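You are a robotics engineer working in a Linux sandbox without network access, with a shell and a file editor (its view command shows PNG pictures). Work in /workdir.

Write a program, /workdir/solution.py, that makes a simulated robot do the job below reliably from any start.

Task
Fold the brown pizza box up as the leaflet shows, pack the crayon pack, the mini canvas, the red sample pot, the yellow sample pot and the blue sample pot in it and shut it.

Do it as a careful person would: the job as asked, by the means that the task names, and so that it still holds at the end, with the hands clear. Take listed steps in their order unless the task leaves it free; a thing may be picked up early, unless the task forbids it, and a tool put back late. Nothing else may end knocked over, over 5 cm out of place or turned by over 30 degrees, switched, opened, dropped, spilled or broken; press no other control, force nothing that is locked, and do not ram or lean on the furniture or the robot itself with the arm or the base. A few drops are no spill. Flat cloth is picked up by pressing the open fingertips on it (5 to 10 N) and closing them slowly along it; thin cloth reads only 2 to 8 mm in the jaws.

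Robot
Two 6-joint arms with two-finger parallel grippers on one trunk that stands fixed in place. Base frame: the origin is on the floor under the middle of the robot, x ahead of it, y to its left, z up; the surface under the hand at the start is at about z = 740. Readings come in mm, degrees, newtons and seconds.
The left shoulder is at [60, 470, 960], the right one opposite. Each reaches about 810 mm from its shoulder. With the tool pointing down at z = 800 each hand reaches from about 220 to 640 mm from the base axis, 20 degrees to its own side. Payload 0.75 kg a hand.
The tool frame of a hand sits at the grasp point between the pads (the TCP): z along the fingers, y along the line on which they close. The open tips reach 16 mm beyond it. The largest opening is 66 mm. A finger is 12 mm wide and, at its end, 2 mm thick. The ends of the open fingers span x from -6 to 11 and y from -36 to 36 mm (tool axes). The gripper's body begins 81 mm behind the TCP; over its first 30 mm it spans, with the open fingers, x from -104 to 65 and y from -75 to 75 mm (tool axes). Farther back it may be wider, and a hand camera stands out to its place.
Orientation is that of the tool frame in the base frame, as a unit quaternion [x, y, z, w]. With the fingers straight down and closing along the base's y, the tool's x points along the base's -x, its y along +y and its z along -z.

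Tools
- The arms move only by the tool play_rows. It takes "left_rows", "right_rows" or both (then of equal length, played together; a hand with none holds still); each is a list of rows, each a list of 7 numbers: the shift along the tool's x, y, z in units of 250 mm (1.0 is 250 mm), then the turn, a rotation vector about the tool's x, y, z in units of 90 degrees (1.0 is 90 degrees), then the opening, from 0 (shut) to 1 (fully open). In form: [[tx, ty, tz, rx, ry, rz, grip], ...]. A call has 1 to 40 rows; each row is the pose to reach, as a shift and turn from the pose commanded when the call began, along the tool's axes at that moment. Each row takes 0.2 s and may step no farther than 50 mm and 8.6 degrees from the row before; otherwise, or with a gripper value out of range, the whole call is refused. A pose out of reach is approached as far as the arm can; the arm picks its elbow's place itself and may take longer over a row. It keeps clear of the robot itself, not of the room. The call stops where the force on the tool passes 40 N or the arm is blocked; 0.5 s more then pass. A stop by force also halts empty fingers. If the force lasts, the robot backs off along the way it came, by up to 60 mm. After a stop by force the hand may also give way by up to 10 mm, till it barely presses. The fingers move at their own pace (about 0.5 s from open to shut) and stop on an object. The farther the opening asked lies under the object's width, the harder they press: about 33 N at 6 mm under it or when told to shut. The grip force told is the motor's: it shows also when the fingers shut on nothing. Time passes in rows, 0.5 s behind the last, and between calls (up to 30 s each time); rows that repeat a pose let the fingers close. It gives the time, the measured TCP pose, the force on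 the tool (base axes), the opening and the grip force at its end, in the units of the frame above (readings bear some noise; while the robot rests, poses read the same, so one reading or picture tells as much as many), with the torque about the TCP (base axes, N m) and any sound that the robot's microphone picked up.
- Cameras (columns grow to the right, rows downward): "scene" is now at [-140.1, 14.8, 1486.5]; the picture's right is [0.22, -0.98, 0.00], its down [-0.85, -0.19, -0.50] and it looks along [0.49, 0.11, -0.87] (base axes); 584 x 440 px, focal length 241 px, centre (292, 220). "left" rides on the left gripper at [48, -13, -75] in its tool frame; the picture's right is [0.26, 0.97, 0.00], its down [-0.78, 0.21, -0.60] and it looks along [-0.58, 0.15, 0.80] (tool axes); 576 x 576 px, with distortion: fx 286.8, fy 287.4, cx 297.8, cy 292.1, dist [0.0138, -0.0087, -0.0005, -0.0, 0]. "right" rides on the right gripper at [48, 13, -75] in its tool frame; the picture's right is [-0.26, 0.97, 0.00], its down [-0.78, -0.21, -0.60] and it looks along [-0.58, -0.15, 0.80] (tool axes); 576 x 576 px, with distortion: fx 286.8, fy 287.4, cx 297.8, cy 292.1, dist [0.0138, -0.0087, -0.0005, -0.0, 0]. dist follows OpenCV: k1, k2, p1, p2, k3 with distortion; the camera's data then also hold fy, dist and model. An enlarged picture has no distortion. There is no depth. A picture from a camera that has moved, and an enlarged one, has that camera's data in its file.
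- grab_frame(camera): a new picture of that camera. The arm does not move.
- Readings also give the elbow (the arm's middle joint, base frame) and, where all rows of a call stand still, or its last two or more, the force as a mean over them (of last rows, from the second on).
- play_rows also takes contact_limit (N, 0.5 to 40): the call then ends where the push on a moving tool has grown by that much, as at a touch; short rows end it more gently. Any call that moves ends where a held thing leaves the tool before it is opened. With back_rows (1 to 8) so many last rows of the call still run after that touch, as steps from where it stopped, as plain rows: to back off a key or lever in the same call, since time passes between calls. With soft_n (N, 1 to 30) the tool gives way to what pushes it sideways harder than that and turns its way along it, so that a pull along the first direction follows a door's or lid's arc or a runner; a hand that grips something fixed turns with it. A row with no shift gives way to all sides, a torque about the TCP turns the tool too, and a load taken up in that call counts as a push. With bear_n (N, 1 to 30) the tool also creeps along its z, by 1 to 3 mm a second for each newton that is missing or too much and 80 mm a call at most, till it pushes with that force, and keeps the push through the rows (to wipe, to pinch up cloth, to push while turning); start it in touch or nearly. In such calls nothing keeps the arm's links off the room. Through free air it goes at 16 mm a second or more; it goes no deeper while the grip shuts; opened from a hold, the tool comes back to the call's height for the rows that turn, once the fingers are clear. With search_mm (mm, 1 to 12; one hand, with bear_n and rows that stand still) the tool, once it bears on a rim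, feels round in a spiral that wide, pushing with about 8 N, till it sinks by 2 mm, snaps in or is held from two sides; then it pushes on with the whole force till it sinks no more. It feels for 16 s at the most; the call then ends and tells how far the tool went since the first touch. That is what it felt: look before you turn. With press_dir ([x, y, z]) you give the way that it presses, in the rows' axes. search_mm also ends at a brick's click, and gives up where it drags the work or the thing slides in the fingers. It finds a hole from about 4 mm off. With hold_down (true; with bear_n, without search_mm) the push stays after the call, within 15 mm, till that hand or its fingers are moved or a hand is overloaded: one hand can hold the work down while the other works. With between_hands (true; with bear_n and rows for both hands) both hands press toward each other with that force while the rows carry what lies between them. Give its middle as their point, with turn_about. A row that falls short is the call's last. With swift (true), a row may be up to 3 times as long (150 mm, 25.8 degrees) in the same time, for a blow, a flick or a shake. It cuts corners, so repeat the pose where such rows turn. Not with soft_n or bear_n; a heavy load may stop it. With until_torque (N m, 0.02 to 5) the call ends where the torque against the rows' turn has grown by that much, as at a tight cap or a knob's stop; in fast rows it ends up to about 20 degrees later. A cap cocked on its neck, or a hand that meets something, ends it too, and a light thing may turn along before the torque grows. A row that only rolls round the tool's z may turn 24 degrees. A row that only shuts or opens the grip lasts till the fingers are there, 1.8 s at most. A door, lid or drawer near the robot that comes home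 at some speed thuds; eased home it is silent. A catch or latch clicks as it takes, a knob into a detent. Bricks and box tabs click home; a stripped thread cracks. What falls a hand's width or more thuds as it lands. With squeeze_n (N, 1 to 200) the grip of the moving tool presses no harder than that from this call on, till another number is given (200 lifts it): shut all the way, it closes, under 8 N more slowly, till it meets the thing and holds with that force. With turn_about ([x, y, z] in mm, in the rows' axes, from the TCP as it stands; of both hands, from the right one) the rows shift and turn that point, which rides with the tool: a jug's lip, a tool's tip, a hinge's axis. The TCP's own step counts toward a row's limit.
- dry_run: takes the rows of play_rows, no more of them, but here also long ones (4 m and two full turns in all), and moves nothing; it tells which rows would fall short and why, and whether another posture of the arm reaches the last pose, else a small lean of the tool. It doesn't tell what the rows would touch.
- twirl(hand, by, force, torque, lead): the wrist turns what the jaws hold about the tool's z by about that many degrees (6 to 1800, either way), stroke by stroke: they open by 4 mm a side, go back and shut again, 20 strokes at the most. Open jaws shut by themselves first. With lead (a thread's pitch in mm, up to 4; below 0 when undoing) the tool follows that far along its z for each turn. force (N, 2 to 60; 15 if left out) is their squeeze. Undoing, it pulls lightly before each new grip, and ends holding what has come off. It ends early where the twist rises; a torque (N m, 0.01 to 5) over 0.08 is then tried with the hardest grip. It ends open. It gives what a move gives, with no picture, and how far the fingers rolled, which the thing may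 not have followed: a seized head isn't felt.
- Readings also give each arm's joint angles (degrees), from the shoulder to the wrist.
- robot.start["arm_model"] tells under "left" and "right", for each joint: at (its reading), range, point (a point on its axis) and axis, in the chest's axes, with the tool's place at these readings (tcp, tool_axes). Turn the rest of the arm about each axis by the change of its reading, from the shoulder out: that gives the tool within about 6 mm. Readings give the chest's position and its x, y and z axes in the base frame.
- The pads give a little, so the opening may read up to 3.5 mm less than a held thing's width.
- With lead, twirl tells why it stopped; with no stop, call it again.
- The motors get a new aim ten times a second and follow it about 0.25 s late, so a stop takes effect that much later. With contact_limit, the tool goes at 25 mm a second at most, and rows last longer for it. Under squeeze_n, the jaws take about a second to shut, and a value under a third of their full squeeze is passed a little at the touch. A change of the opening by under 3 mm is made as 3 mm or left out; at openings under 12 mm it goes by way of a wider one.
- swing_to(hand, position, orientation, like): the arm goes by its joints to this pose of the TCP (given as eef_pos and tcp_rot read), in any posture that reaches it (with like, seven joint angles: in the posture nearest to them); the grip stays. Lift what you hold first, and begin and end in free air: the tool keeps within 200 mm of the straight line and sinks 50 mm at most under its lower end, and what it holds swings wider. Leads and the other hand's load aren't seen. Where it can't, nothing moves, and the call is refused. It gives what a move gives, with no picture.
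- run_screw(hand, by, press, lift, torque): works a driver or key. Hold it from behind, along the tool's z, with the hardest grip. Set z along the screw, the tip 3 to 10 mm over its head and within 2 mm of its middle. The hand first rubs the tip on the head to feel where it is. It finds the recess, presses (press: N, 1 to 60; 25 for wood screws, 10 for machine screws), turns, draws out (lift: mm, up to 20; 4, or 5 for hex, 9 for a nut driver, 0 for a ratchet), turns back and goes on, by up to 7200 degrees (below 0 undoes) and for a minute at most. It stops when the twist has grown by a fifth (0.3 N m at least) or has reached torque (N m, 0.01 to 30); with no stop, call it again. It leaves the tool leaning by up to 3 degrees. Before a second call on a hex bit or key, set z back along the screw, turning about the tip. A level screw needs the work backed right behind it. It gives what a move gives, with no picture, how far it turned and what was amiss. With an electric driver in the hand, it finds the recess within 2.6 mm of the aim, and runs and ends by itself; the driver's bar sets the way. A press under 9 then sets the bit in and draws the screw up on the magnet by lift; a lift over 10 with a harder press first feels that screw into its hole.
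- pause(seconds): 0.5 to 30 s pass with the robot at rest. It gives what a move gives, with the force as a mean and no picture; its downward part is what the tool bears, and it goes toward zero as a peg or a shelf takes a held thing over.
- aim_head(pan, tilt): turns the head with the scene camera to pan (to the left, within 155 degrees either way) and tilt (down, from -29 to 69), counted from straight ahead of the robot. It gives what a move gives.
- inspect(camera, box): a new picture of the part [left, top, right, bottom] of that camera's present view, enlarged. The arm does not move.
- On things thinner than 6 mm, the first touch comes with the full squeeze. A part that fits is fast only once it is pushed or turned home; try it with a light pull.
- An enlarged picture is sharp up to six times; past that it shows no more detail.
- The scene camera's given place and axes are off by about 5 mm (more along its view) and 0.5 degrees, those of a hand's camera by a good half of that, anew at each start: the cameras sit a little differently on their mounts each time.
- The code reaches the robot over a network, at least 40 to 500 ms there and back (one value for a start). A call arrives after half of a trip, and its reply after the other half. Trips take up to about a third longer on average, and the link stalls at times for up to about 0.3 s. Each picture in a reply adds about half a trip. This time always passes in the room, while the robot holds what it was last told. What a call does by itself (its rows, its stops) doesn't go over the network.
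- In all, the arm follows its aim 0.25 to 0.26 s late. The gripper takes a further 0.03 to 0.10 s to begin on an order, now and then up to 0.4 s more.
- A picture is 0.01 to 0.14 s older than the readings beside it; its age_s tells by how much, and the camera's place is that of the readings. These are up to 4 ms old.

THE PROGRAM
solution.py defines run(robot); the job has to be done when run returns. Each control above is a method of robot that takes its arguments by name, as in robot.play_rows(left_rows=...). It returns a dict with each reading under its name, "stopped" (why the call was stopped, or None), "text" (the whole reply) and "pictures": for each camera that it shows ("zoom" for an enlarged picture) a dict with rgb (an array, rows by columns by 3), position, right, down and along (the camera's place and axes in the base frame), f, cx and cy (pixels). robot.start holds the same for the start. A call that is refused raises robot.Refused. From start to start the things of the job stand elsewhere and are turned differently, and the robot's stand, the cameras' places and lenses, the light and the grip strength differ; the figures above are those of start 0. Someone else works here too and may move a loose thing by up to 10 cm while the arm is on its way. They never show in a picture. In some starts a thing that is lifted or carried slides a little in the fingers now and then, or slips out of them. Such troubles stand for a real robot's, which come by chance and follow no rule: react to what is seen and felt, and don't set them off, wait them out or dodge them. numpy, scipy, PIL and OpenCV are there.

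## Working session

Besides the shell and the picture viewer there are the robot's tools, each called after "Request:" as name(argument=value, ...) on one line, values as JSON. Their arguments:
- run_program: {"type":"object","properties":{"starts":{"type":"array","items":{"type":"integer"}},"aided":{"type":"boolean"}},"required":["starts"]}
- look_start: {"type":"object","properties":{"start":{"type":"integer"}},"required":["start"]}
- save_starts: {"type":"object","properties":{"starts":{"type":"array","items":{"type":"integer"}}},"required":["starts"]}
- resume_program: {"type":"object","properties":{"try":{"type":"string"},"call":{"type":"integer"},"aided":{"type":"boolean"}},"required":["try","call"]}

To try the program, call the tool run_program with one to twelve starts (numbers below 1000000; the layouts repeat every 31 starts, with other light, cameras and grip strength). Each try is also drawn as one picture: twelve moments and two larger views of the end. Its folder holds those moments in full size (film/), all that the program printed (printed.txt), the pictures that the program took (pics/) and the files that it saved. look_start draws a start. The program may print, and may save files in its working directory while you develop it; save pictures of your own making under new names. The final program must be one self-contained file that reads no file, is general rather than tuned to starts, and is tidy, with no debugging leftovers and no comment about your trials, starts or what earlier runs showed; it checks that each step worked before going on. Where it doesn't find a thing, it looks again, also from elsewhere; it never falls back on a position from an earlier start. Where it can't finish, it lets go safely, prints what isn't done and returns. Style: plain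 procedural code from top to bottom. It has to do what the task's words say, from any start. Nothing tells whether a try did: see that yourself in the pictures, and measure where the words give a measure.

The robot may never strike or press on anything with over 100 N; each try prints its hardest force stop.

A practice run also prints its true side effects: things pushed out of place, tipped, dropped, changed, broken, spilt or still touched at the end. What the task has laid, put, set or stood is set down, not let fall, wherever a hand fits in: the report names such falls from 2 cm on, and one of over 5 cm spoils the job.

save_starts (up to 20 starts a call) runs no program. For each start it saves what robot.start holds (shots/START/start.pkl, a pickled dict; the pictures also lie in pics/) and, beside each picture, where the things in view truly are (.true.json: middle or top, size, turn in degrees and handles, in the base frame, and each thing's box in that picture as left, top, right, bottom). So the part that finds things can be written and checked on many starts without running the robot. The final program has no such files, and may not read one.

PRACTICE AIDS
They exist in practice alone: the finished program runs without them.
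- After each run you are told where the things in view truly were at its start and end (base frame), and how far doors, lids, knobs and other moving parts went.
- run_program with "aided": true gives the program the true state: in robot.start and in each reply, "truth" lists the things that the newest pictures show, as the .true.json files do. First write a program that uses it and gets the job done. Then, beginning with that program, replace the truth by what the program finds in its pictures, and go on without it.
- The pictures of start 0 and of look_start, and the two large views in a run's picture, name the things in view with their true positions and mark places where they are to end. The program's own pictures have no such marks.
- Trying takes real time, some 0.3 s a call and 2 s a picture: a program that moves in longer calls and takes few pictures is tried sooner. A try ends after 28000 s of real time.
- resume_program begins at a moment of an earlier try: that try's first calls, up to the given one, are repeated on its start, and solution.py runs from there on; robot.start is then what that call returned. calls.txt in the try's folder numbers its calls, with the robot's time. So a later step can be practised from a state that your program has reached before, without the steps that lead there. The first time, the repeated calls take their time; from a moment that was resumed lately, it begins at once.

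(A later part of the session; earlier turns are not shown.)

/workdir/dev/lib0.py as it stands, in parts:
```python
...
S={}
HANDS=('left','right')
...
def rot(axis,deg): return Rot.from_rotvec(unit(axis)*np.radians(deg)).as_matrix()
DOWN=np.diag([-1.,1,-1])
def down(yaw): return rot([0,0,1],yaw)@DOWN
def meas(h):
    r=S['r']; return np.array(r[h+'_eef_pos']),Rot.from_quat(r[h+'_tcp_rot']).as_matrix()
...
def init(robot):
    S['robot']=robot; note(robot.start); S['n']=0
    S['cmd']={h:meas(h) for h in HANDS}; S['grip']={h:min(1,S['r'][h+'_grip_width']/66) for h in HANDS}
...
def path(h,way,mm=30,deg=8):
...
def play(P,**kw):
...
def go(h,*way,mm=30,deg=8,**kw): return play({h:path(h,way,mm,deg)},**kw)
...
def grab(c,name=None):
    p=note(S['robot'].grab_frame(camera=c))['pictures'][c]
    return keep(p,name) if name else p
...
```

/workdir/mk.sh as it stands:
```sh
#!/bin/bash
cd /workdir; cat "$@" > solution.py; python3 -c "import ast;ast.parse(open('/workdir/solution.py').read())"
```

```bash
cd /workdir; cat > dev/flat.py <<'E'
HALF=[(0,-201),(32.5,-201),(34.5,-203),(65.5,-203),(67.5,-201),(85,-201),(88,-151.5),None,(92.5,-150.5),(131,-150.5),(141,-131),(141,-92.2),None,(142.3,-92.2),(142.3,92.2),None,(141,92.2),(141,128.5),(131,148),(92.5,148),None,
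      (96,152),(105,159),(114,170),(123,184),(131.5,201),(131.5,306.5),(87.5,323.5),None,(82.5,329),(71.5,373),(0,373)]
def flat_edges(step=4):
    P=[];N=[]
    for s in(1,-1):
        for a,b in zip(HALF[:-1],HALF[1:]):
            if a is None or b is None: continue
            a=np.array(a,float);b=np.array(b,float);L=np.linalg.norm(b-a)
            if L<6: continue
            d=(b-a)/L
            for t in np.linspace(2,L-2,max(1,int(L/step))):
                p=a+d*t; P.append((s*p[0],p[1],0)); N.append((s*d[1],-d[0],0))
    return np.array(P),np.array(N)
def brown(rgb):
    a=cv2.GaussianBlur(rgb.astype(np.float32),(0,0),0.8)
    return (a[...,0]-a[...,2])/(a.sum(2)+30),a.mean(2)
def proj(pic,R,t,P):
    d=(P-t)@R; x=d[:,0]/d[:,2]; y=d[:,1]/d[:,2]
    if 'dist' in pic:
        k=pic['dist']; r2=np.minimum(x*x+y*y,4); g=1+k[0]*r2+k[1]*r2*r2
        x,y=x*g+2*k[2]*x*y+k[3]*(r2+2*x*x),y*g+k[2]*(r2+2*y*y)+2*k[3]*x*y
    return np.c_[pic['cx']+pic['f']*x,pic['cy']+pic.get('fy',pic['f'])*y],d[:,2]
def camRt(pic): 
    R=np.c_[pic['right'],pic['down'],pic['along']]; U,_,V=np.linalg.svd(R); return U@V,np.array(pic['position'],float)
def samp(im,q): return cv2.remap(im,q[...,0].astype(np.float32),q[...,1].astype(np.float32),cv2.INTER_LINEAR,borderMode=cv2.BORDER_REPLICATE)
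def fit_cam(pic,box,draw=None,mask=None):
    from scipy.optimize import least_squares
    P,N=flat_edges(); Rb=rot([0,0,1],box[2]); P=P@Rb.T+[box[0],box[1],741.2]; N=N@Rb.T
    B,L=brown(pic['rgb']); R0,t0=camRt(pic); H,W=B.shape
    x=np.zeros(6)
    pose=lambda x:(Rot.from_rotvec(np.radians(x[:3])).as_matrix()@R0,t0+x[3:])
    for rng in(40,30,20,12,8,5,3,3):
        R,t=pose(x); q,z=proj(pic,R,t,P); T=np.cross(N,[0,0,1]); d=proj(pic,R,t,P+T*.5)[0]-q; n=np.c_[d[:,1],-d[:,0]]; n/=np.linalg.norm(n,axis=1)[:,None]
        n*=np.sign(((proj(pic,R,t,P+N*.5)[0]-q)*n).sum(1))[:,None]
        ok=(z>30)&(q[:,0]>3)&(q[:,0]<W-4)&(q[:,1]>3)&(q[:,1]<H-4)
        s=np.arange(-rng-2,rng+2.1,.5); Q=q[ok,None]+n[ok,None]*s[None,:,None]
        b=samp(B,Q); l=samp(L,Q); g=(b[:,:-6]-b[:,6:]); lo=np.minimum(l[:,:-6],l[:,6:])
        if mask is not None: m=samp(mask,Q); g=g*(np.maximum(m[:,:-6],m[:,6:])<.01)
        g=g*(l[:,6:]>0.6*l[:,:-6])
        j=g.argmax(1); good=g.max(1)>.05
        w=np.clip(g-0.6*g.max(1)[:,None],0,None)*(abs(np.arange(g.shape[1])[None]-j[:,None])<5); off=(w*s[3:-3]).sum(1)/(w.sum(1)+1e-9)
        tg=(q[ok]+n[ok]*off[:,None])[good]; nn=n[ok][good]; PP=P[ok][good]
        f=lambda x:np.r_[((proj(pic,*pose(x),PP)[0]-tg)*nn).sum(1),x[:3]/4,x[3:]/8]
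        sol=least_squares(f,x,loss='cauchy',f_scale=max(.5,rng/6)); x=sol.x
    res=f(x)[:-6]
    if draw:
        im=pic['rgb'].copy(); 
        for a in proj(pic,R0,t0,P)[0][ok]: cv2.circle(im,(int(a[0]),int(a[1])),1,(255,0,0),-1)
        for a in proj(pic,*pose(x),P)[0][ok]: cv2.circle(im,(int(round(a[0])),int(round(a[1]))),1,(0,255,0),-1)
        draw.append(im)
    return pose(x),len(res),np.median(abs(res)),sol
def true_tool(pic,box,p,R,draw=None):
    (Rc,tc),n,e,sol=fit_cam(pic,box,draw); R0,t0=camRt(pic); D=Rc@R0.T
    return tc+D@(p-t0),D@R,n,e
E
cat > dev/t1.py <<'E'
exec(open('dev/lib0.py').read()); exec(open('dev/flat.py').read())
dr=[0]
for i in range(10):
    d=pickle.load(open(f'runs/005_start0/h{i}.pkl','rb')); h='left' if i<6 else 'right'; S['r']=d['r']; p,R=meas(h)
    pt,Rt,n,e=true_tool(d['pic'],(403.1,205.08,-3.96),p,R,dr)
    print(i,p,'dp',pt-p,'dp tool',R.T@(pt-p),'dR',np.degrees(Rot.from_matrix(Rt@R.T).as_rotvec()),'tool',np.degrees(Rot.from_matrix(R.T@Rt).as_rotvec()),n,round(e,2),d['r'][h+'_joint angles'])
ims=[dr[i+1] for i in(0,2,4,6,7,9)]
Image.fromarray(np.vstack([np.hstack(ims[:3]),np.hstack(ims[3:])])).resize((1296,864)).save('pics/a.png')
E
python3 dev/t1.py
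```

```text
0 [331.6 399.9 905.5] dp [ 9.5 -4.6 -0.5] dp tool [-9.4 -4.6  0.7] dR [ 3.  -1.5 -3.6] tool [-2.9 -1.4  3.7] 173 0.24 [13.9, -6.8, 0.0, 128.9, 0.9, 57.0, 13.6]
1 [328.6 253.1 852.8] dp [ 5.7 -8.  -4.4] dp tool [-5.7 -8.   4.4] dR [ 1.6 -3.1 -4.2] tool [-1.6 -3.1  4.2] 145 0.14 [38.8, 10.7, 0.0, 118.9, 0.4, 50.4, 38.7]
2 [398.  348.2 851.9] dp [-1.3 -8.8 -3.7] dp tool [-8.8 -1.3  3.8] dR [ 2.2 -2.2 -4.1] tool [-2.2  2.2  4.1] 191 0.14 [19.6, 12.8, 0.0, 115.9, 0.5, 51.1, -70.5]
3 [399.6 153.  854.1] dp [-2.  -9.2 -4.7] dp tool [-9.2 -2.   4.7] dR [ 1.2 -3.  -3.7] tool [-3.   1.2  3.7] 106 0.11 [43.0, 29.0, 0.0, 88.7, 0.0, 62.0, -46.9]
4 [478.1 250.2 851.9] dp [-4.1 -3.6 -4.8] dp tool [-4.7  2.8  4.9] dR [ 2.5 -2.1 -3.7] tool [2.2 2.5 3.7] 156 0.1 [27.5, 30.8, 0.0, 86.0, 0.6, 63.2, -142.7]
5 [333.  397.4 998.7] dp [ 9.6 -3.4 -0.3] dp tool [-9.6 -3.3  0.2] dR [ 3.5 -1.7 -2.7] tool [-3.5 -1.6  2.7] 203 0.22 [14.3, -12.9, 0.0, 115.9, 0.8, 77.3, 13.5]
6 [332.1  59.  852.7] dp [ 4.6  7.3 -2. ] dp tool [-4.6  7.4  1.9] dR [-0.7 -1.3 -5.5] tool [ 0.7 -1.3  5.5] 112 0.15 [62.8, 63.6, 0.0, 24.0, -0.2, 92.5, 62.8]
7 [399.   -1.5 830. ] dp [-2.8  4.4 -3.8] dp tool [-4.5  2.8  3.8] dR [-1.  -1.8 -4.9] tool [1.7 0.9 4.9] 291 0.12 [54.2, 58.8, 0.0, 37.9, -0.3, 85.4, -35.4]
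8 [402.   21.  852.8] dp [-3.2  4.3 -4. ] dp tool [-4.3  3.2  4. ] dR [-0.8 -1.6 -5.3] tool [1.6 0.8 5.3] 313 0.12 [55.2, 67.0, 0.0, 17.2, -0.3, 95.6, -34.8]
9 [434.3  -3.7 848.4] dp [-4.7  2.  -2.8] dp tool [-4.4  2.6  2.8] dR [-1.2 -1.8 -5.3] tool [0.8 2.  5.3] 241 0.1 [51.3, 68.3, 0.0, 15.4, -0.3, 96.6, -74.9]
```

View /workdir/pics/a.png

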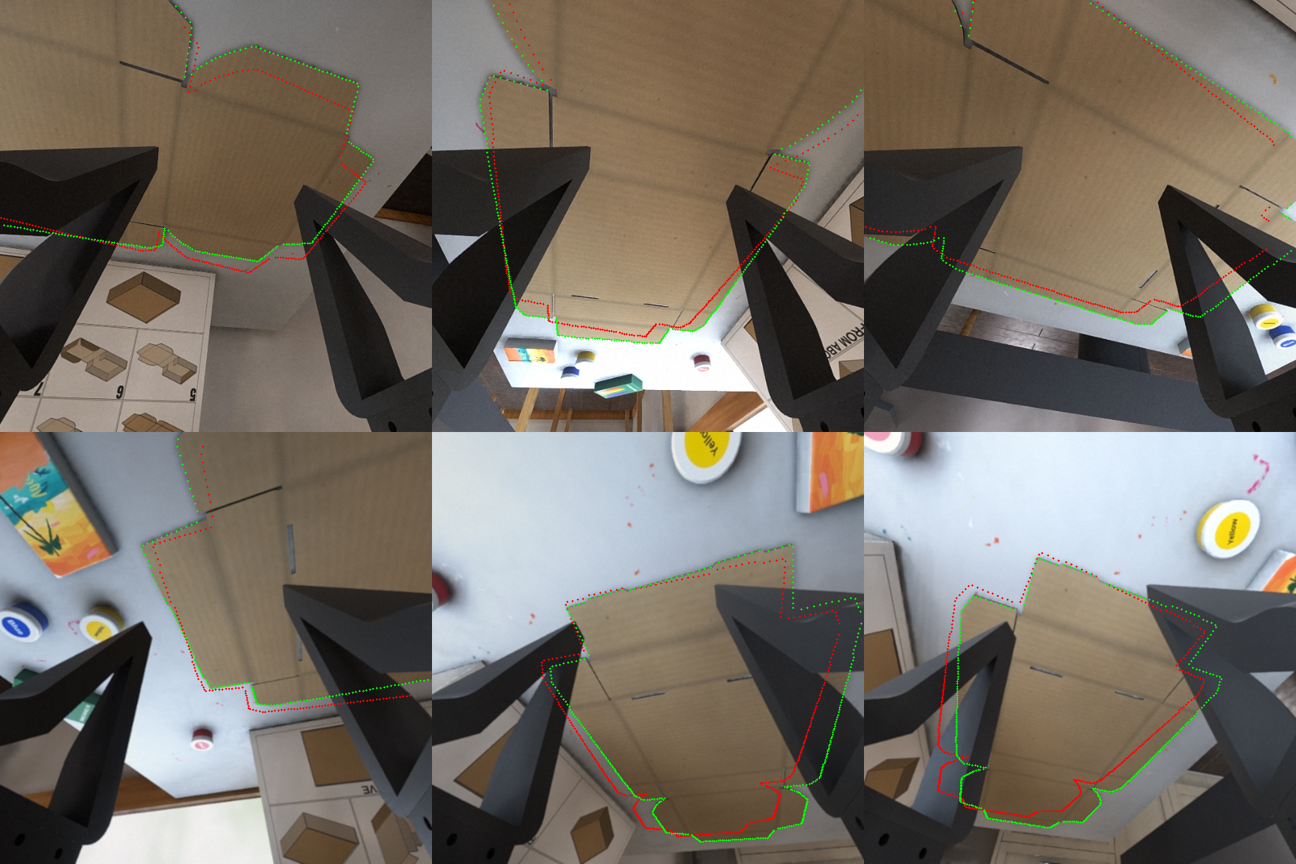

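```bash
cd /workdir; cat > dev/kin.py <<'E'
SIDE={'left':-1,'right':1}
LIM=np.array([[-175,175],[-104,70],[2,178],[-175,175],[-105,126],[-175,175]],float)
def rx(a): a=np.radians(a);c,s=np.cos(a),np.sin(a);return np.array([[1,0,0],[0,c,-s],[0,s,c]])
def ry(a): a=np.radians(a);c,s=np.cos(a),np.sin(a);return np.array([[c,0,s],[0,1,0],[-s,0,c]])
def rz(a): a=np.radians(a);c,s=np.cos(a),np.sin(a);return np.array([[c,-s,0],[s,c,0],[0,0,1]])
FLANGE=np.array([[0,0,1],[0,1,0],[-1,0,0.]])
def chain(h,q):
    s=SIDE[h]; sh=np.array([60,-470.*s,960]); R1=rz(s*q[0]); R2=R1@ry(q[1]); el=sh+R2@[60,0,300]
    R3=R2@ry(q[2]-90); wr=el+R3[:,0]*300; R4=R3@rx(s*q[3]); R5=R4@ry(q[4]); R6=R5@rx(s*q[5])
    return np.array([sh,sh,el,wr,wr,wr]),np.array([[0,0,s],R1[:,1],R1[:,1],s*R3[:,0],R4[:,1],s*R5[:,0]]),wr+200*R6[:,0],R6@FLANGE
def fk(h,q): return chain(h,q)[2:]
def ik(h,p,R,flip=False):
    s=SIDE[h]; d=np.asarray(p)-200*R[:,2]-[60,-470.*s,960]; r=np.hypot(d[0],d[1]); q1=s*np.degrees(np.arctan2(d[1],d[0]))
    L=np.hypot(r,d[2]); A=np.hypot(60,300); c=(A*A+L*L-9e4)/(2*A*L)
    if abs(c)>1: return None
    up=np.arctan2(d[2],r)+np.arccos(c); q2=90-np.degrees(up)-np.degrees(np.arctan2(60,300))
    pitch=-np.degrees(np.arctan2(d[2]-A*np.sin(up),r-A*np.cos(up)))
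    M=(rz(s*q1)@ry(pitch)).T@R@FLANGE.T
    sg=-1 if flip else 1
    q5=sg*np.degrees(np.arccos(np.clip(M[0,0],-1,1))); q4=np.degrees(np.arctan2(sg*M[1,0],-sg*M[2,0])); q6=np.degrees(np.arctan2(sg*M[0,1],sg*M[0,2]))
    return np.array([q1,q2,pitch-q2+90,s*q4,q5,s*q6])
def margin(q): return -99 if q is None else min((q-LIM[:,0]).min(),(LIM[:,1]-q).min())
def joints(h): return np.delete(np.array(S['r'][h+'_joint angles']),2)
E
cat > dev/e2.py <<'E'
def run(robot):
    init(robot); rng=np.random.default_rng(1)
    b=np.array(S['truth']['box']['centre'])
    park={'left':([300,480,1050],down(0)),'right':([300,-400,1050],down(0))}
    play({h:path(h,[park[h]]) for h in HANDS})
    k=0
    for h in HANDS:
        n=0
        while n<24:
            sh=np.array([60,-470.*SIDE[h],0])
            p=b+[rng.uniform(-80,70),rng.uniform(-150,250),rng.uniform(50,160)]
            head=np.degrees(np.arctan2(*(p-sh)[1::-1]))
            R=rz(head)@ry(-rng.uniform(-15,50))@rx(rng.uniform(-25,25))@rz(rng.uniform(-120,120))@DOWN
            q=ik(h,p,R)
            if margin(q)<5 or abs(q[3])>70 or abs(q[5])>130 or q[4]<15: continue
            c=p+R@[48,0,-75]; a=R@[-.4,0,.9]; hit=c+a*(741-c[2])/a[2]
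            if a[2]>-.5 or np.linalg.norm((hit-b-[0,60,0])/[1,1.6,1])>150: continue
            pts=np.array([p+R@[x,y,z] for x in(-110,70) for y in(-80,80) for z in(-70,-150)])
            if pts[:,0].min()<215 or pts[:,0].max()>560 or pts[:,2].min()<790: continue
            go(h,(p,R),mm=45); grab(h,f'h{k}'); print(k,h,q,joints(h)); k+=1; n+=1
        go(h,([330,-150*SIDE[h]*2 if h=='left' else -150,800],down(0)))
        for g in(1,.66,.33,0):
            go(h,(None,None,g),(None,None,g),(None,None,g)); grab(h,f'f{h}{int(g*100)}')
        go(h,park[h]+(1,))
E
./mk.sh dev/lib0.py dev/kin.py dev/e2.py; cat > dev/t2.py <<'E'
exec(open('dev/lib0.py').read()); exec(open('dev/kin.py').read())
for i in range(10):
    d=pickle.load(open(f'runs/005_start0/h{i}.pkl','rb')); h='left' if i<6 else 'right'; S['r']=d['r']; p,R=meas(h)
    print(fk(h,joints(h))[0]-p,ik(h,p,R)-joints(h))
E
python3 dev/t2.py
```

```text
[ 0.9 -0.   0.1] [ 0.1 -0.1  0.2 -0.  -0.   0. ]
[ 0.2 -0.6 -0.4] [-0.  -0.2  0.1 -0.1 -0.   0.1]
[ 0.5 -0.2 -0.2] [-0.  -0.1  0.1  0.1  0.  -0.1]
[ 0.2  0.2 -0.3] [-0.  -0.   0.   0.1 -0.  -0.1]
[ 0.5 -0.2 -0.2] [-0.  -0.1  0.1  0.   0.  -0. ]
[ 0.3  0.1 -0.3] [ 0.  -0.1  0.  -0.   0.   0.1]
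[ 0.4 -0.3 -0.5] [ 0.   0.3 -0.6 -0.   0.4  0. ]
[ 0.1 -0.1 -0.8] [-0.  -0.2  0.2  0.1 -0.1 -0.1]
[ 0.6  0.1 -0.5] [ 0.  -0.5  0.9  0.  -0.4  0. ]
[ 0.4 -0.2 -0.3] [ 0.  -0.3  0.6  0.  -0.3  0.1]
```

Request:
run_program(starts=[10,1], aided=true)

```text
start 10: the program ran to its end; ended at 197 s after 117 calls; force stops 1, the hardest at 40 N; side effects: none; picture: runs/006_start10/film.png
truly, at the start (base frame, mm): brown pizza box middle [375.0, 28.0, 741.0], turned 10.0 degrees; crayon pack middle [380.0, -281.0, 748.0], turned 127.0 degrees; brown pizza box inside top [375.0, 30.0, 742.0], turned 10.0 degrees; mini canvas middle [257.0, -254.0, 748.0], turned 27.0 degrees; red sample pot middle [595.0, -252.0, 749.0], turned 168.0 degrees; yellow sample pot middle [503.0, -207.0, 749.0], turned 92.0 degrees; blue sample pot middle [487.0, -301.0, 749.0], turned -124.0 degrees; brown pizza box left side middle [260.0, 8.0, 741.0], turned to 0.0 degrees (shut 90.0, open 0.0); brown pizza box back wall middle [355.0, 147.0, 741.0], turned to -0.0 degrees (shut 90.0, open 0.0); brown pizza box front wall middle [396.0, -91.0, 741.0], turned to -0.0 degrees (shut 90.0, open 0.0); brown pizza box right side middle [491.0, 48.0, 741.0], turned to 0.0 degrees (shut 90.0, open 0.0); brown pizza box left back ear middle [240.0, 127.0, 741.0], turned to 0.0 degrees (shut 90.0, open 0.0); brown pizza box wall top middle [401.0, -118.0, 741.0], turned to -0.0 degrees (shut 90.0, open 0.0); brown pizza box left front ear middle [281.0, -111.0, 741.0], turned to -0.0 degrees (shut 90.0, open 0.0); brown pizza box right back ear middle [470.0, 167.0, 741.0], turned to 0.0 degrees (shut 90.0, open 0.0); brown pizza box inner wall middle [405.0, -146.0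, 741.0], turned to -0.0 degrees (shut 90.0, open 0.0)
truly, at the end (base frame, mm): brown pizza box middle [322.0, 31.0, 741.0], turned 22.0 degrees; crayon pack middle [380.0, -281.0, 748.0], turned 127.0 degrees; brown pizza box inside top [322.0, 32.0, 742.0], turned 22.0 degrees; mini canvas middle [257.0, -254.0, 748.0], turned 27.0 degrees; red sample pot middle [595.0, -252.0, 749.0], turned 168.0 degrees; yellow sample pot middle [503.0, -207.0, 749.0], turned 92.0 degrees; blue sample pot middle [487.0, -301.0, 749.0], turned -124.0 degrees; brown pizza box lid flap middle [190.0, 356.0, 741.0], turned to 0.0 degrees (shut 90.0, open 0.0); brown pizza box right lid wing middle [332.0, 295.0, 741.0], turned to 0.0 degrees (shut 90.0, open 0.0); brown pizza box lid middle [233.0, 251.0, 741.0], turned to 0.0 degrees (shut 90.0, open 0.0); brown pizza box left front ear middle [260.0, -126.0, 741.0], turned to 0.0 degrees (shut 90.0, open 0.0); brown pizza box inner wall middle [389.0, -133.0, 741.0], turned to 0.0 degrees (shut 90.0, open 0.0); brown pizza box wall top middle [378.0, -107.0, 741.0], turned to 0.0 degrees (shut 90.0, open 0.0); brown pizza box right back ear middle [385.0, 186.0, 742.0], turned to 1.2 degrees (shut 90.0, open 0.0); brown pizza box front wall middle [367.0, -81.0, 741.0], turned to -0.0 degrees (shut 90.0, open 0.0)
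truly, parts that move: brown pizza box left side turns from 90 (shut) to 0 (open) degrees: 0 at the start, 0 to 0 on the way, 0 at the end; brown pizza box back wall turns from 90 (shut) to 0 (open) degrees: -0 at the start, -0 to 0.1 on the way, -0 at the end; brown pizza box front wall turns from 90 (shut) to 0 (open) degrees: -0 at the start, -0 to -0 on the way, -0 at the end; brown pizza box right side turns from 90 (shut) to 0 (open) degrees: 0 at the start, 0 to 0 on the way, -0 at the end; brown pizza box left back ear turns from 90 (shut) to 0 (open) degrees: 0 at the start, 0 to 0.1 on the way, 0.1 at the end; brown pizza box wall top turns from 90 (shut) to 0 (open) degrees: -0 at the start, -0 to -0 on the way, 0 at the end; brown pizza box left front ear turns from 90 (shut) to 0 (open) degrees: -0 at the start, -0 to -0 on the way, 0 at the end; brown pizza box right back ear turns from 90 (shut) to 0 (open) degrees: 0 at the start, 0 to 1.9 on the way, 1.2 at the end
and): the force on the tool passed its limit at 40 N (the readings are from after the stop); the commanded pose is now the measured one
19 left [ 46.6  29.4  98.9  29.9  24.3 -28.3] [  27.2   59.8   60.5   21.4   99.1 -147.6]
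20 left [ 53.6  42.7  65.7  11.1  77.4 -25.8] [ 54.   42.2  67.8  10.3  75.9 -25.7]
21 left [ 40.3  27.5 107.3 -13.5  51.5 -11.3] [ 40.9  28.7 107.  -13.8  51.8 -10.9]
22 left [44.4 24.2 91.6 -7.3 62.  79. ] [44.9 25.4 92.7 -8.1 61.4 79.6]
23 left [ 61.5  40.   66.6 -10.8  68.6  16.9] [ 61.9  39.1  68.1 -12.1  68.   18. ]
24 right [52.  26.5 96.9 -0.3 36.3 70.8] [51.6 27.  96.9 -0.5 37.  70.4]
25 right [51.1 44.6 52.1 -0.2 72.9 76.8] [51.1 45.  52.3 -0.6 72.8 76.6]
26 right [ 47.6  44.4  69.3   6.3  63.1 -85.7] [ 47.6  45.1  68.4   5.9  63.4 -85.2]
27 right [ 63.8  43.   66.  -22.1  66.1  10.9] [ 63.5  43.3  66.3 -22.3  65.9  10.5]
28 right [54.6 41.9 61.7 13.  72.1 22.8] [54.7 43.8 60.5 12.  72.7 22.6]
29 right [44.9 33.  82.1 26.6 42.9 -2.2] [45.  36.  80.8 25.1 43.9 -1. ]
30 right [ 57.9  25.1  94.5 -40.5  43.  -39.6] [ 57.6  27.8  93.9 -40.7  43.3 -39.2]
31 right [ 50.   50.2  47.8   8.3  89.  -40.4] [ 50.2  50.8  47.4   7.3  89.2 -40.4]
32 right [54.2 35.1 86.1 -9.7 60.6 98.3] [ 54.   37.7  85.4 -10.   60.5  98.1]
33 right [ 64.4  56.5  52.8 -11.4  30.3  95.6] [ 64.2  57.   53.1 -12.1  31.1  96.1]
34 right [56.1 40.4 72.9 34.4 37.4 16.6] [56.2 43.7 71.6 33.3 37.4 17.2]
35 right [52.  64.5 34.9 19.8 74.3 35.5] [52.  65.9 33.1 19.3 75.2 35.9]
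36 right [59.8 61.  39.2 17.3 60.8 38.2] [59.4 64.7 37.5 17.3 62.  37.8]
37 right [ 40.7  21.1 109.7  49.4  40.9 -78.6] [ 40.8  23.5 108.9  48.6  40.7 -78. ]
38 right [  52.8   47.6   64.5   -1.2   51.2 -110.5] [  52.6   48.3   64.    -1.5   51.9 -109.9]
39 right [ 59.7  57.3  51.5  -3.7  34.7 -89.4] [ 59.3  57.9  51.3  -3.6  35.9 -90.4]
40 right [49.7 26.4 92.1  3.9 38.8 15.4] [49.8 29.3 91.2  3.  38.9 15.3]
41 right [ 58.9  55.3  46.2  10.8  63.  -78.2] [ 58.6  55.9  46.1  10.3  63.1 -77.9]
42 right [ 43.6  32.6  98.1   8.1  31.4 -34. ] [ 43.5  35.4  96.9   7.6  31.9 -34.2]
43 right [  61.6   57.9   44.7    2.8   44.1 -116.4] [  61.2   58.1   45.6    2.4   43.6 -116.4]
44 right [ 44.4  32.1  85.6  20.2  60.7 -10. ] [ 44.4  34.8  84.9  19.6  60.7 -10.5]
45 right [56.4 40.9 80.5 34.9 30.9 80. ] [56.  41.4 80.4 34.4 31.5 79.8]
46 right [ 50.6  54.3  53.2   6.5  83.2 -34. ] [ 50.2  55.8  51.6   6.4  83.7 -33.8]
47 right [ 43.4  27.9 104.2  11.1  24.5 -89.7] [ 43.4  30.6 103.3  10.   24.8 -88.9]

start 1: the program ran to its end; ended at 162 s after 117 calls; force stops 0; side effects: none; picture: runs/006_start1/film.png
truly, at the start (base frame, mm): brown pizza box middle [380.0, 59.0, 741.0], turned -8.0 degrees; crayon pack middle [418.0, -220.0, 748.0], turned -6.0 degrees; brown pizza box inside top [380.0, 60.0, 742.0], turned -8.0 degrees; mini canvas middle [317.0, -277.0, 748.0], turned -21.0 degrees; red sample pot middle [566.0, -125.0, 749.0], turned -114.0 degrees; yellow sample pot middle [537.0, -236.0, 749.0], turned -144.0 degrees; blue sample pot middle [608.0, -263.0, 749.0], turned -45.0 degrees; brown pizza box front wall middle [362.0, -61.0, 741.0], turned to -0.0 degrees (shut 90.0, open 0.0); brown pizza box left side middle [264.0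, 76.0, 741.0], turned to -0.0 degrees (shut 90.0, open 0.0); brown pizza box wall top middle [358.0, -89.0, 741.0], turned to -0.0 degrees (shut 90.0, open 0.0); brown pizza box left front ear middle [246.0, -44.0, 741.0], turned to -0.0 degrees (shut 90.0, open 0.0); brown pizza box right side middle [495.0, 42.0, 741.0], turned to 0.0 degrees (shut 90.0, open 0.0); brown pizza box inner wall middle [354.0, -116.0, 741.0], turned to -0.0 degrees (shut 90.0, open 0.0); brown pizza box back wall middle [397.0, 178.0, 741.0], turned to -0.0 degrees (shut 90.0, open 0.0); brown pizza box right front ear middle [477.0, -78.0, 741.0], turned to -0.0 degrees (shut 90.0, open 0.0); brown pizza box left back ear middle [282.0, 195.0, 741.0], turned to 0.0 degrees (shut 90.0, open 0.0)
truly, at the end (base frame, mm): brown pizza box middle [380.0, 59.0, 741.0], turned -8.0 degrees; crayon pack middle [418.0, -220.0, 748.0], turned -6.0 degrees; brown pizza box inside top [380.0, 60.0, 742.0], turned -8.0 degrees; mini canvas middle [317.0, -277.0, 748.0], turned -21.0 degrees; red sample pot middle [566.0, -125.0, 749.0], turned -114.0 degrees; yellow sample pot middle [537.0, -236.0, 749.0], turned -144.0 degrees; blue sample pot middle [608.0, -263.0, 749.0], turned -45.0 degrees; brown pizza box lid flap middle [431.0, 406.0, 741.0], turned to 0.0 degrees (shut 90.0, open 0.0); brown pizza box left lid wing middle [308.0, 314.0, 741.0], turned to 0.0 degrees (shut 90.0, open 0.0); brown pizza box lid middle [414.0, 294.0, 741.0], turned to 0.0 degrees (shut 90.0, open 0.0); brown pizza box inner wall middle [354.0, -116.0, 741.0], turned to -0.0 degrees (shut 90.0, open 0.0); brown pizza box left back ear middle [282.0, 195.0, 741.0], turned to 0.0 degrees (shut 90.0, open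 0.0); brown pizza box right lid wing middle [522.0, 282.0, 741.0], turned to 0.0 degrees (shut 90.0, open 0.0); brown pizza box wall top middle [358.0, -89.0, 741.0], turned to -0.0 degrees (shut 90.0, open 0.0); brown pizza box back wall middle [397.0, 178.0, 741.0], turned to -0.0 degrees (shut 90.0, open 0.0)
truly, parts that move: brown pizza box front wall turns from 90 (shut) to 0 (open) degrees: -0 at the start, -0 to -0 on the way, -0 at the end; brown pizza box left side turns from 90 (shut) to 0 (open) degrees: -0 at the start, -0 to -0 on the way, -0 at the end; brown pizza box wall top turns from 90 (shut) to 0 (open) degrees: -0 at the start, -0 to -0 on the way, -0 at the end; brown pizza box left front ear turns from 90 (shut) to 0 (open) degrees: -0 at the start, -0 to -0 on the way, -0 at the end; brown pizza box right side turns from 90 (shut) to 0 (open) degrees: 0 at the start, 0 to 0 on the way, 0 at the end; brown pizza box inner wall turns from 90 (shut) to 0 (open) degrees: -0 at the start, -0 to -0 on the way, -0 at the end; brown pizza box back wall turns from 90 (shut) to 0 (open) degrees: -0 at the start, -0 to -0 on the way, -0 at the end; brown pizza box right front ear turns from 90 (shut) to 0 (open) degrees: -0 at the start, -0 to -0 on the way, -0 at the end
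12.8 60.5 66. ]
17 left [49.1 30.5 90.2 26.2 52.4 86.7] [48.6 29.3 91.1 26.3 52.7 85.7]
18 left [50.  50.  47.6  8.9 83.8  5.9] [49.7 49.7 47.3  9.4 84.1  6.2]
19 left [  56.6   39.3   61.8   -5.6   83.1 -107.9] [  56.5   41.    61.    -5.5   83.5 -107.6]
20 left [ 43.8  26.5 104.3  33.1  22.3 -31.9] [ 43.9  27.7 103.8  33.2  23.  -32.3]
21 left [ 51.   37.9  74.5  11.3  73.5 -26.8] [ 50.8  37.   75.1  11.5  73.  -26.4]
22 left [ 36.1  25.9 110.4 -13.8  50.1 -10.7] [ 36.3  26.6 110.  -12.5  50.5 -11.8]
23 left [41.  21.5 96.1 -7.4 60.3 79.3] [40.7 22.5 96.9 -6.8 59.7 78.8]
24 right [58.9 45.2 68.1 48.  32.5 39.1] [58.8 45.  68.9 46.6 32.6 39.6]
25 right [ 56.5  51.5  44.9  10.2  78.5 -14.7] [ 56.3  51.8  45.    9.6  78.7 -14.5]
26 right [62.8 50.  52.1  5.9 64.8 -3.9] [62.8 51.3 52.2  5.5 65.  -4.3]
27 right [53.6 31.  89.  -0.3 39.7 70.7] [54.  33.1 88.5 -1.3 40.1 71.1]
28 right [52.6 54.4 33.5 -0.1 81.6 76.8] [52.9 54.  34.4 -0.8 81.3 76.7]
29 right [ 49.4  50.4  57.7   6.   68.6 -84.9] [ 49.4  51.4  56.9   5.5  69.2 -84.5]
30 right [ 64.7  49.9  52.8 -21.2  71.7   8.1] [ 64.5  50.1  53.1 -21.4  71.6   7.5]
31 right [56.  49.8 46.9 12.6 78.8 24.6] [56.2 51.5 46.7 11.8 78.9 24.5]
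32 right [46.7 38.1 72.8 24.7 46.6  0.8] [46.8 40.9 71.5 23.5 47.8  1.4]
33 right [ 59.1  29.6  86.9 -38.2  45.2 -43. ] [ 59.   32.3  85.9 -38.7  46.1 -42.2]
34 right [ 51.7  63.2  22.6   8.5 101.1 -38.5] [ 52.   63.5  22.4   7.4 101.4 -38.7]
35 right [55.8 39.9 77.1 -9.4 64.7 97.3] [55.6 42.1 76.6 -9.9 64.4 96.9]
36 right [57.3 46.7 60.9 30.5 42.  21.7] [57.6 46.1 62.3 29.2 41.7 22.4]
37 right [ 57.1  38.2  72.8 -15.3  69.7 -92.6] [ 56.9  40.7  71.9 -15.8  70.4 -92.3]
38 right [ 43.3  25.1 102.7  47.   42.4 -74.7] [ 43.5  27.1 102.   45.4  42.5 -74. ]
39 right [  54.2   54.4   51.2   -1.1   57.7 -110.7] [  53.7   54.1   51.9   -1.3   57.7 -110.5]
40 right [ 61.4  35.3  93.2 -41.   28.7  28.7] [ 61.2  37.6  92.8 -42.   28.8  29. ]
41 right [51.4 31.1 84.   3.6 42.2 15.8] [51.6 33.5 84.3  2.7 42.1 15.7]
42 right [ 45.6  36.4  90.7   7.3  34.9 -33. ] [ 45.8  36.3  90.    6.3  35.4 -32.2]
43 right [46.5 37.  76.7 19.5 64.3 -8.1] [46.5 36.7 77.5 18.7 63.8 -8.5]
44 right [57.7 46.4 69.9 30.4 35.2 85.5] [57.4 46.4 69.9 29.6 36.1 85.4]
45 right [ 52.5  33.   88.2  16.6  52.9 -70.6] [ 52.2  35.2  87.5  15.8  53.5 -69.9]
46 right [ 52.2  63.8  34.3   6.4  92.5 -32.9] [ 52.4  62.9  36.1   6.   91.7 -33.3]
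47 right [ 45.5  31.6  97.3   9.8  27.7 -88.1] [ 45.7  33.5  96.7   8.3  28.3 -87.1]
```

```bash
cd /workdir; cat > dev/t3.py <<'E'
exec(open('dev/lib0.py').read()); exec(open('dev/kin.py').read()); exec(open('dev/flat.py').read())
poses=np.load('dev/poses.npy'); D={}
for s in(1,10):
  for i in range(48):
    d=pickle.load(open(f'runs/006_start{s}/h{i}.pkl','rb')); h='left' if i<24 else 'right'; S['r']=d['r']; p,R=meas(h)
    b=d['truth'].get('box'); 
    if b is None: continue
    if np.hypot(*(np.array(b['centre'][:2])-poses[s,:2]))>2: continue
    pt,Rt,n,e=true_tool(d['pic'],poses[s],p,R)
    if n>80 and e<.4: D.setdefault((s,h),[]).append((joints(h),p,R,pt,Rt,np.array(d['r'][h+'_ft_force']),np.array(d['r'][h+'_moment'])))
pickle.dump(D,open('dev/cal.pkl','wb'))
E
python3 dev/t3.py; cat > dev/t4.py <<'E'
exec(open('dev/lib0.py').read()); exec(open('dev/kin.py').read())
np.set_printoptions(precision=2)
D=pickle.load(open('dev/cal.pkl','rb'))
def skew(v): return np.array([[0,-v[2],v[1]],[v[2],0,-v[0]],[-v[1],v[0],0]])
for key,L in D.items():
    h=key[1]; print(key,len(L))
    for name in['joint+tool','joint+tool+grav','+toolrot','+base']:
        A=[];y=[]
        for q,p,R,pt,Rt,F,M in L:
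            o,a,_,_=chain(h,q); J=np.vstack([np.cross(a,p-o).T*np.pi/180,a.T])
            cols=[J,np.vstack([R,0*R])]
            if name!='joint+tool':
                g=np.array([0,0,-1.]); com=p-R[:,2]*120
                arm=[np.cross(com-o[j],g)@a[j]/300 for j in range(6)]
                cols+=[J[:,[1]]*arm[1],J[:,[2]]*arm[2],J[:,[3]]*arm[3],J[:,[4]]*arm[4]]
            if name in('+toolrot','+base'): cols+=[np.vstack([0*R,R])[:,:2]]
            if name=='+base': cols+=[np.vstack([np.eye(3),0*R]),np.vstack([0*R,np.eye(3)])]
            A.append(np.hstack(cols)); y.append(np.r_[pt-p,np.degrees(Rot.from_matrix(Rt@R.T).as_rotvec())])
        w=np.tile([1,1,1,3,3,3],len(L)); A=np.vstack(A); y=np.hstack(y)
        x=np.linalg.solve((A.T*w*w)@A+1e-2*np.eye(A.shape[1]),(A.T*w*w)@y); r=(A@x-y).reshape(-1,6)
        print('  ',name,'rms',r.std(0),'x',x)
E
python3 dev/t4.py
```

```text
(1, 'left') 20
   joint+tool rms [2.16 5.44 1.97 1.01 0.69 0.72] x [-0.19  0.68 -0.58 -0.16  0.36  0.76  0.25 -0.35  3.76]
   joint+tool+grav rms [2.25 5.39 1.83 1.01 0.68 0.71] x [-0.18  1.88 -1.93 -0.2   0.22  0.76  0.31 -0.57  2.73 -0.7   1.61 -1.75 -2.29]
   +toolrot rms [2.23 5.36 1.83 0.86 0.65 0.76] x [-0.26  2.17 -1.86  0.03  0.53  0.55  0.22 -0.48  1.93 -0.73  1.24 -2.81 -1.75 -0.34 -0.57]
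   +base rms [2.   5.2  1.78 0.83 0.64 0.74] x [-1.47  2.36 -2.73  0.52  0.58  1.36  0.61  0.25  1.54 -0.83  1.9  -2.93 -1.47 -0.14 -0.61 -7.48 -5.65 -1.43  0.69 -0.31 -2.27]
(1, 'right') 23
   joint+tool rms [126.84  34.51  28.61   4.05   2.87  17.82] x [ -0.91 -18.39   8.04  -1.05   8.53  -6.55 -18.58 -30.95 149.04]
   joint+tool+grav rms [123.98  36.12  30.14   4.43   3.27  18.06] x [ -1.68  -7.91 -29.96  -0.75   6.16  -7.27 -19.93 -21.16 171.74  -8.13  42.87  15.02  48.21]
   +toolrot rms [123.86  36.21  30.73   4.47   3.2   17.65] x [ -1.26  -7.65 -33.02  -3.07   6.26  -5.61 -20.84 -18.64 174.1   -8.4   45.86  19.5   60.68  -3.77  -1.72]
   +base rms [122.2   36.96  30.27   4.14   4.42  17.21] x [  5.51 -30.82 -16.46   7.55   3.75  11.64 -20.4  -19.16 191.68  -2.96  43.    28.2   59.16  -6.74  -4.98  96.5  -29.56 -42.22 -12.44 -11.29  14.09]
(10, 'left') 15
   joint+tool rms [0.91 1.47 1.04 0.34 0.17 0.23] x [ 0.75  0.23  0.18 -1.71 -0.6   0.34  0.71 -0.01 -4.99]
   joint+tool+grav rms [0.95 1.37 1.02 0.36 0.16 0.23] x [ 0.75  0.36 -0.42 -1.73 -0.63  0.37  0.71 -0.06 -4.79 -0.11  0.74  0.4   0.56]
   +toolrot rms [0.97 1.33 1.03 0.29 0.17 0.24] x [ 0.77  0.4  -0.47 -1.8  -0.7   0.41  0.64 -0.12 -4.93 -0.14  0.83 -0.62  1.59  0.18 -0.15]
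   +base rms [0.76 0.98 1.   0.29 0.19 0.18] x [ 0.15  0.78 -0.59 -1.24 -0.03  0.62  0.85  0.16 -8.27 -0.22  0.57 -0.46 -0.    0.18 -0.14 -2.25 -3.49 -2.73  0.04 -0.87 -1.02]
```

```bash
cd /workdir; cat > dev/t4.py <<'E'
exec(open('dev/lib0.py').read()); exec(open('dev/kin.py').read())
np.set_printoptions(precision=2)
D=pickle.load(open('dev/cal.pkl','rb'))
for key,L in D.items():
    h=key[1]; print(key,len(L))
    for name in['joint+tool','joint+tool+grav']:
        A=[];y=[]
        for q,p,R,pt,Rt,F,M in L:
            o,a,_,_=chain(h,q); J=np.vstack([np.cross(a,p-o).T*np.pi/180,a.T])
            cols=[J,np.vstack([R,0*R]),np.vstack([0*R,R])[:,:2]]
            if name!='joint+tool':
                g=np.array([0,0,-1.]); com=p-R[:,2]*120
                arm=[np.cross(com-o[j],g)@a[j]/300 for j in range(6)]
                cols+=[J[:,[1]]*arm[1],J[:,[2]]*arm[2],J[:,[3]]*arm[3],J[:,[4]]*arm[4]]
            A.append(np.hstack(cols)); y.append(np.r_[pt-p,np.degrees(Rot.from_matrix(Rt@R.T).as_rotvec())])
        A=np.vstack(A); y=np.hstack(y); ws=np.ones(len(L))*(np.linalg.norm(y.reshape(-1,6),axis=1)<25)
        for it in range(10):
            w=np.outer(ws,[1,1,1,3,3,3]).ravel()
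            x=np.linalg.solve((A.T*w*w)@A+1e-2*np.eye(A.shape[1]),(A.T*w*w)@y); r=(A@x-y).reshape(-1,6)
            ws=1/(1+(np.linalg.norm(r*[1,1,1,3,3,3],axis=1)/4)**2)
        print('  ',name,'med',np.median(abs(r),0)*1.48,'x',x)
    if key[0]==1:
      for l,yy,rr in zip(L,y.reshape(-1,6),r): print('    ',l[0].round(0),yy.round(1),rr.round(1))
E
python3 dev/t4.py | cut -c1-170
```

```text
(1, 'left') 20
   joint+tool med [1.42 2.46 1.25 0.25 0.29 0.25] x [-0.14  0.34 -0.2  -0.14  0.39  0.62 -1.63  0.31  5.39 -0.19 -0.37]
   joint+tool+grav med [1.46 1.83 1.11 0.22 0.29 0.25] x [-0.12  1.19 -1.46 -0.19  0.24  0.69 -1.39  0.17  4.41 -0.16 -0.33 -0.51  1.54  0.93 -1.81]
     [ 52.  57.  37. -11.  99.  12.] [-1.2 -0.5 -3.5  0.7 -0.5  0.8] [ 2.6  3.3 -2.6 -0.3  0.2 -0.1]
     [ 30.  17. 122.  36.  37. -65.] [ 0.7 -3.5 -5.7  0.1  0.3  0.6] [ 0.6  1.  -0.4 -0.1  0.  -0. ]
     [ 59.  37.  70.   1.  69. 115.] [ 2.9  3.8 -8.6  1.   0.1  0.7] [-1.4 -0.8  1.  -0.1  0.1  0. ]
     [55. 36. 75. -1. 53. 62.] [ 3.2  5.9 -6.7  0.1  0.3  0.3] [-0.4 -4.5 -0.9  0.5 -0.3  0.5]
     [ 36.  22. 101. -15.  60. -54.] [ 1.3  1.7 -7.2 -0.1  0.1  0.7] [-0.6 -0.7  0.1  0.2  0.   0. ]
     [ 41.  25.  90.  -3.  58. -70.] [ 0.1 -0.1 -7.   0.2  0.2  0.7] [ 0.2  0.4 -0.7 -0.1  0.2  0. ]
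     [ 33.  13. 113.   4.  46. -36.] [ 0.7 -2.5 -6.9  0.1 -0.2  0.8] [ 0.7  2.1 -0.4  0.1  0.4 -0.1]
     [58. 42. 70. 11. 62. 10.] [ 3.9  4.2 -7.   0.2  0.2  0.2] [-2.4 -3.8 -0.1  0.3 -0.4  0.5]
     [ 38.  35.  98.  70.  26. -19.] [ 3.6  1.  -7.4 -0.4  0.1 -0.3] [-1.8 -2.8  1.3  0.7  0.4  0.8]
     [ 38.  24. 102.   8.  51.  98.] [ 0.6  0.7 -7.2  0.8  0.3  0.7] [ 0.2  1.5 -0.1 -0.   0.1 -0. ]
     [ 38.  20. 122.  18.  26. -25.] [ 2.6 -1.8 -7.5  0.1 -0.1  0.9] [ 0.1  0.1  1.2 -0.   0.1 -0.2]
     [ 42.  26.  94. -16.  58. -44.] [ 0.2  0.9 -6.   0.2 -0.   0.9] [ 1.   0.  -1.3 -0.1  0.1 -0.2]
     [32. 42. 82. 20. 76. 96.] [-3.4  1.  -5.9  1.   0.2  0.1] [ 2.   1.4 -0.1 -0.   0.2  0.2]
     [45. 20. 98. 13. 60. 66.] [ 0.7  1.5 -8.2  0.9 -0.   0.5] [0.4 0.3 0.5 0.1 0.2 0.1]
     [49. 29. 91. 26. 53. 86.] [  7.7 -22.7  -0.1   4.8   3.3   3.5] [-7.3 23.9 -7.8 -3.8 -2.9 -3. ]
     [50. 50. 47.  9. 84.  6.] [ 2.1  1.5 -7.4  0.3  0.1  0.7] [-1.  -0.4  0.3  0.2 -0.2  0.1]
     [ 44.  28. 104.  33.  23. -32.] [ 0.9  1.1 -5.   0.2  0.2  0.6] [ 1.4 -2.8 -1.4 -0.1 -0.   0. ]
     [ 51.  37.  75.  12.  73. -26.] [ 3.4  3.2 -7.8 -0.1  0.5  0.3] [-3.2 -2.7  0.8  0.6 -0.5  0.4]
     [ 36.  27. 110. -12.  50. -12.] [ 2.2 -0.6 -6.5  0.5  0.   1.2] [-0.   1.1  0.2 -0.3 -0.2 -0.6]
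     [41. 22. 97. -7. 60. 79.] [ 3.1  2.2 -8.4  1.2  0.3  1. ] [-1.4  0.7  1.3 -0.4 -0.2 -0.2]
(1, 'right') 23
   joint+tool med [1.18 1.65 0.99 0.29 0.22 0.25] x [ 1.95 -0.72  1.1  -3.09 -2.82 -1.2   3.11 -0.49  3.24 -0.07 -0.08]
   joint+tool+grav med [1.33 1.31 1.11 0.36 0.21 0.21] x [ 1.93 -0.58 -0.47 -3.08 -2.85 -1.19  2.91 -0.23  5.27 -0.16 -0.03 -0.27  1.89  2.64  0.8 ]
     [59. 45. 69. 47. 33. 40.] [-13.5   7.9  -2.   -0.2  -5.    2.1] [-0.9 -0.1 -0.8 -0.4  0.   0.1]
     [ 56.  52.  45.  10.  79. -14.] [-5.6  5.2 -3.5  0.6 -4.1  3. ] [-0.5  1.3  0.3 -0.2  0.   0. ]
     [63. 51. 52.  6. 65. -4.] [-7.1  6.6 -1.4  0.9 -4.   3.5] [-0.8  0.4 -0.2 -0.1 -0.   0. ]
     [54. 33. 88. -1. 40. 71.] [-9.6 14.   0.9  0.1 -3.8  4.8] [ 1.1 -2.4 -0.8  0.3 -0.2 -0.1]
     [53. 54. 34. -1. 81. 77.] [-12.7   7.1  -1.6   0.4  -5.5   3.2] [ 6.2  5.4  1.2 -0.3  1.3 -0.2]
     [ 49.  51.  57.   6.  69. -84.] [-1.   7.4 -1.3 -0.  -3.9  3.7] [-0.2  0.4 -0.9 -0.  -0.   0.2]
     [ 64.  50.  53. -21.  72.   8.] [-7.   9.1  1.7  0.6 -3.3  4.6] [0.7 0.9 0.5 0.1 0.2 0.1]
     [56. 52. 47. 12. 79. 24.] [-7.8  6.7 -3.5  0.7 -4.3  3. ] [ 0.1  0.6  0.  -0.1  0.1 -0.1]
     [47. 41. 72. 24. 48.  1.] [-7.3  7.3 -6.1 -0.4 -4.7  3.5] [-1.7  0.4  2.5 -0.3  0.2 -0.3]
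     [ 59.  32.  86. -39.  46. -42.] [-6.9 15.6  5.1 -0.3 -2.8  5.1] [ 0.9 -1.8 -1.4  0.3  0.5  0.7]
     [ 52.  64.  22.   7. 101. -39.] [-0.7  8.  -0.1  1.4 -4.8  2.5] [-2.6 -0.2 -3.2 -1.   0.9 -0.1]
     [58. 46. 62. 29. 42. 22.] [-10.3   5.8  -3.9   0.3  -4.9   2.8] [-2.4  2.2  1.1 -0.4  0.1 -0.1]
     [ 57.  41.  72. -16.  70. -92.] [-0.7 11.7  1.5  0.2 -3.4  4.4] [ 1.4 -2.  -0.7  0.3  0.3  0.4]
     [ 44.  27. 102.  45.  42. -74.] [-7.2  3.6 -8.  -1.1 -4.6  3.7] [ 0.2 -1.6 -0.1 -0.3  0.1 -0.1]
     [  54.   54.   52.   -1.   58. -110.] [-2.7 10.4  1.3 -0.  -4.1  3.7] [-0.1  1.4  0.  -0.1  0.1  0.2]
     [ 61.  38.  93. -42.  29.  29.] [ 698.2   16.1 -102.1   14.3    4.6   84.4] [-710.8   -1.2  104.1  -13.6   -6.5  -78.1]
     [52. 34. 84.  3. 42. 16.] [-9.6  9.3 -3.1 -0.1 -5.2  4.5] [ 1.7 -0.4  2.2  0.2  1.2 -0.1]
     [ 46.  36.  90.   6.  35. -32.] [-6.9  9.5 -0.7 -0.4 -3.9  4.4] [ 2.  -0.8  0.3  0.2  0.   0.3]
     [46. 37. 78. 19. 64. -8.] [-6.9  3.9 -5.8 -0.1 -4.5  3.7] [ 0.8  0.4  0.6 -0.1  0.2 -0.1]
     [57. 46. 70. 30. 36. 85.] [-12.    9.9   0.8   0.4  -4.7   3.3] [ 0.2  0.6 -0.9 -0.5 -0.2 -0.3]
     [ 52.  35.  88.  16.  54. -70.] [-2.9  6.9 -4.9  0.4 -4.   4.1] [ 0.  -2.7  0.7 -0.2 -0.1  0.1]
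     [ 52.  63.  36.   6.  92. -33.] [-3.5  5.7 -4.9  0.6 -3.8  3.5] [ 0.4  1.   1.8 -0.1 -0.  -0.2]
     [ 46.  34.  97.   8.  28. -87.] [-4.5  9.9  0.7 -0.5 -4.   4.6] [ 1.8 -0.4  0.1  0.2  0.1  0.1]
(10, 'left') 15
   joint+tool med [0.59 1.54 0.85 0.24 0.26 0.28] x [ 0.75  0.26  0.19 -1.76 -0.64  0.38  0.7  -0.22 -5.1   0.11 -0.15]
   joint+tool+grav med [1.07 1.61 0.76 0.27 0.23 0.32] x [ 0.76  0.37 -0.31 -1.78 -0.69  0.39  0.71 -0.23 -5.    0.14 -0.16 -0.1   0.62 -0.34  1.01]
```

```bash
cd /workdir; cat > dev/t5.py <<'E'
exec(open('dev/lib0.py').read())
ims=[]
for g in(100,33,0):
    d=pickle.load(open(f'runs/006_start1/fleft{g}.pkl','rb')); print(d['r']['left_grip_width'])
    im=(255*(d['pic']['rgb']/255.)**.55).astype(np.uint8); ims.append(im)
Image.fromarray(np.hstack(ims)).save('pics/a.png')
E
python3 dev/t5.py
```

```text
66.0
22.0
0.0
```

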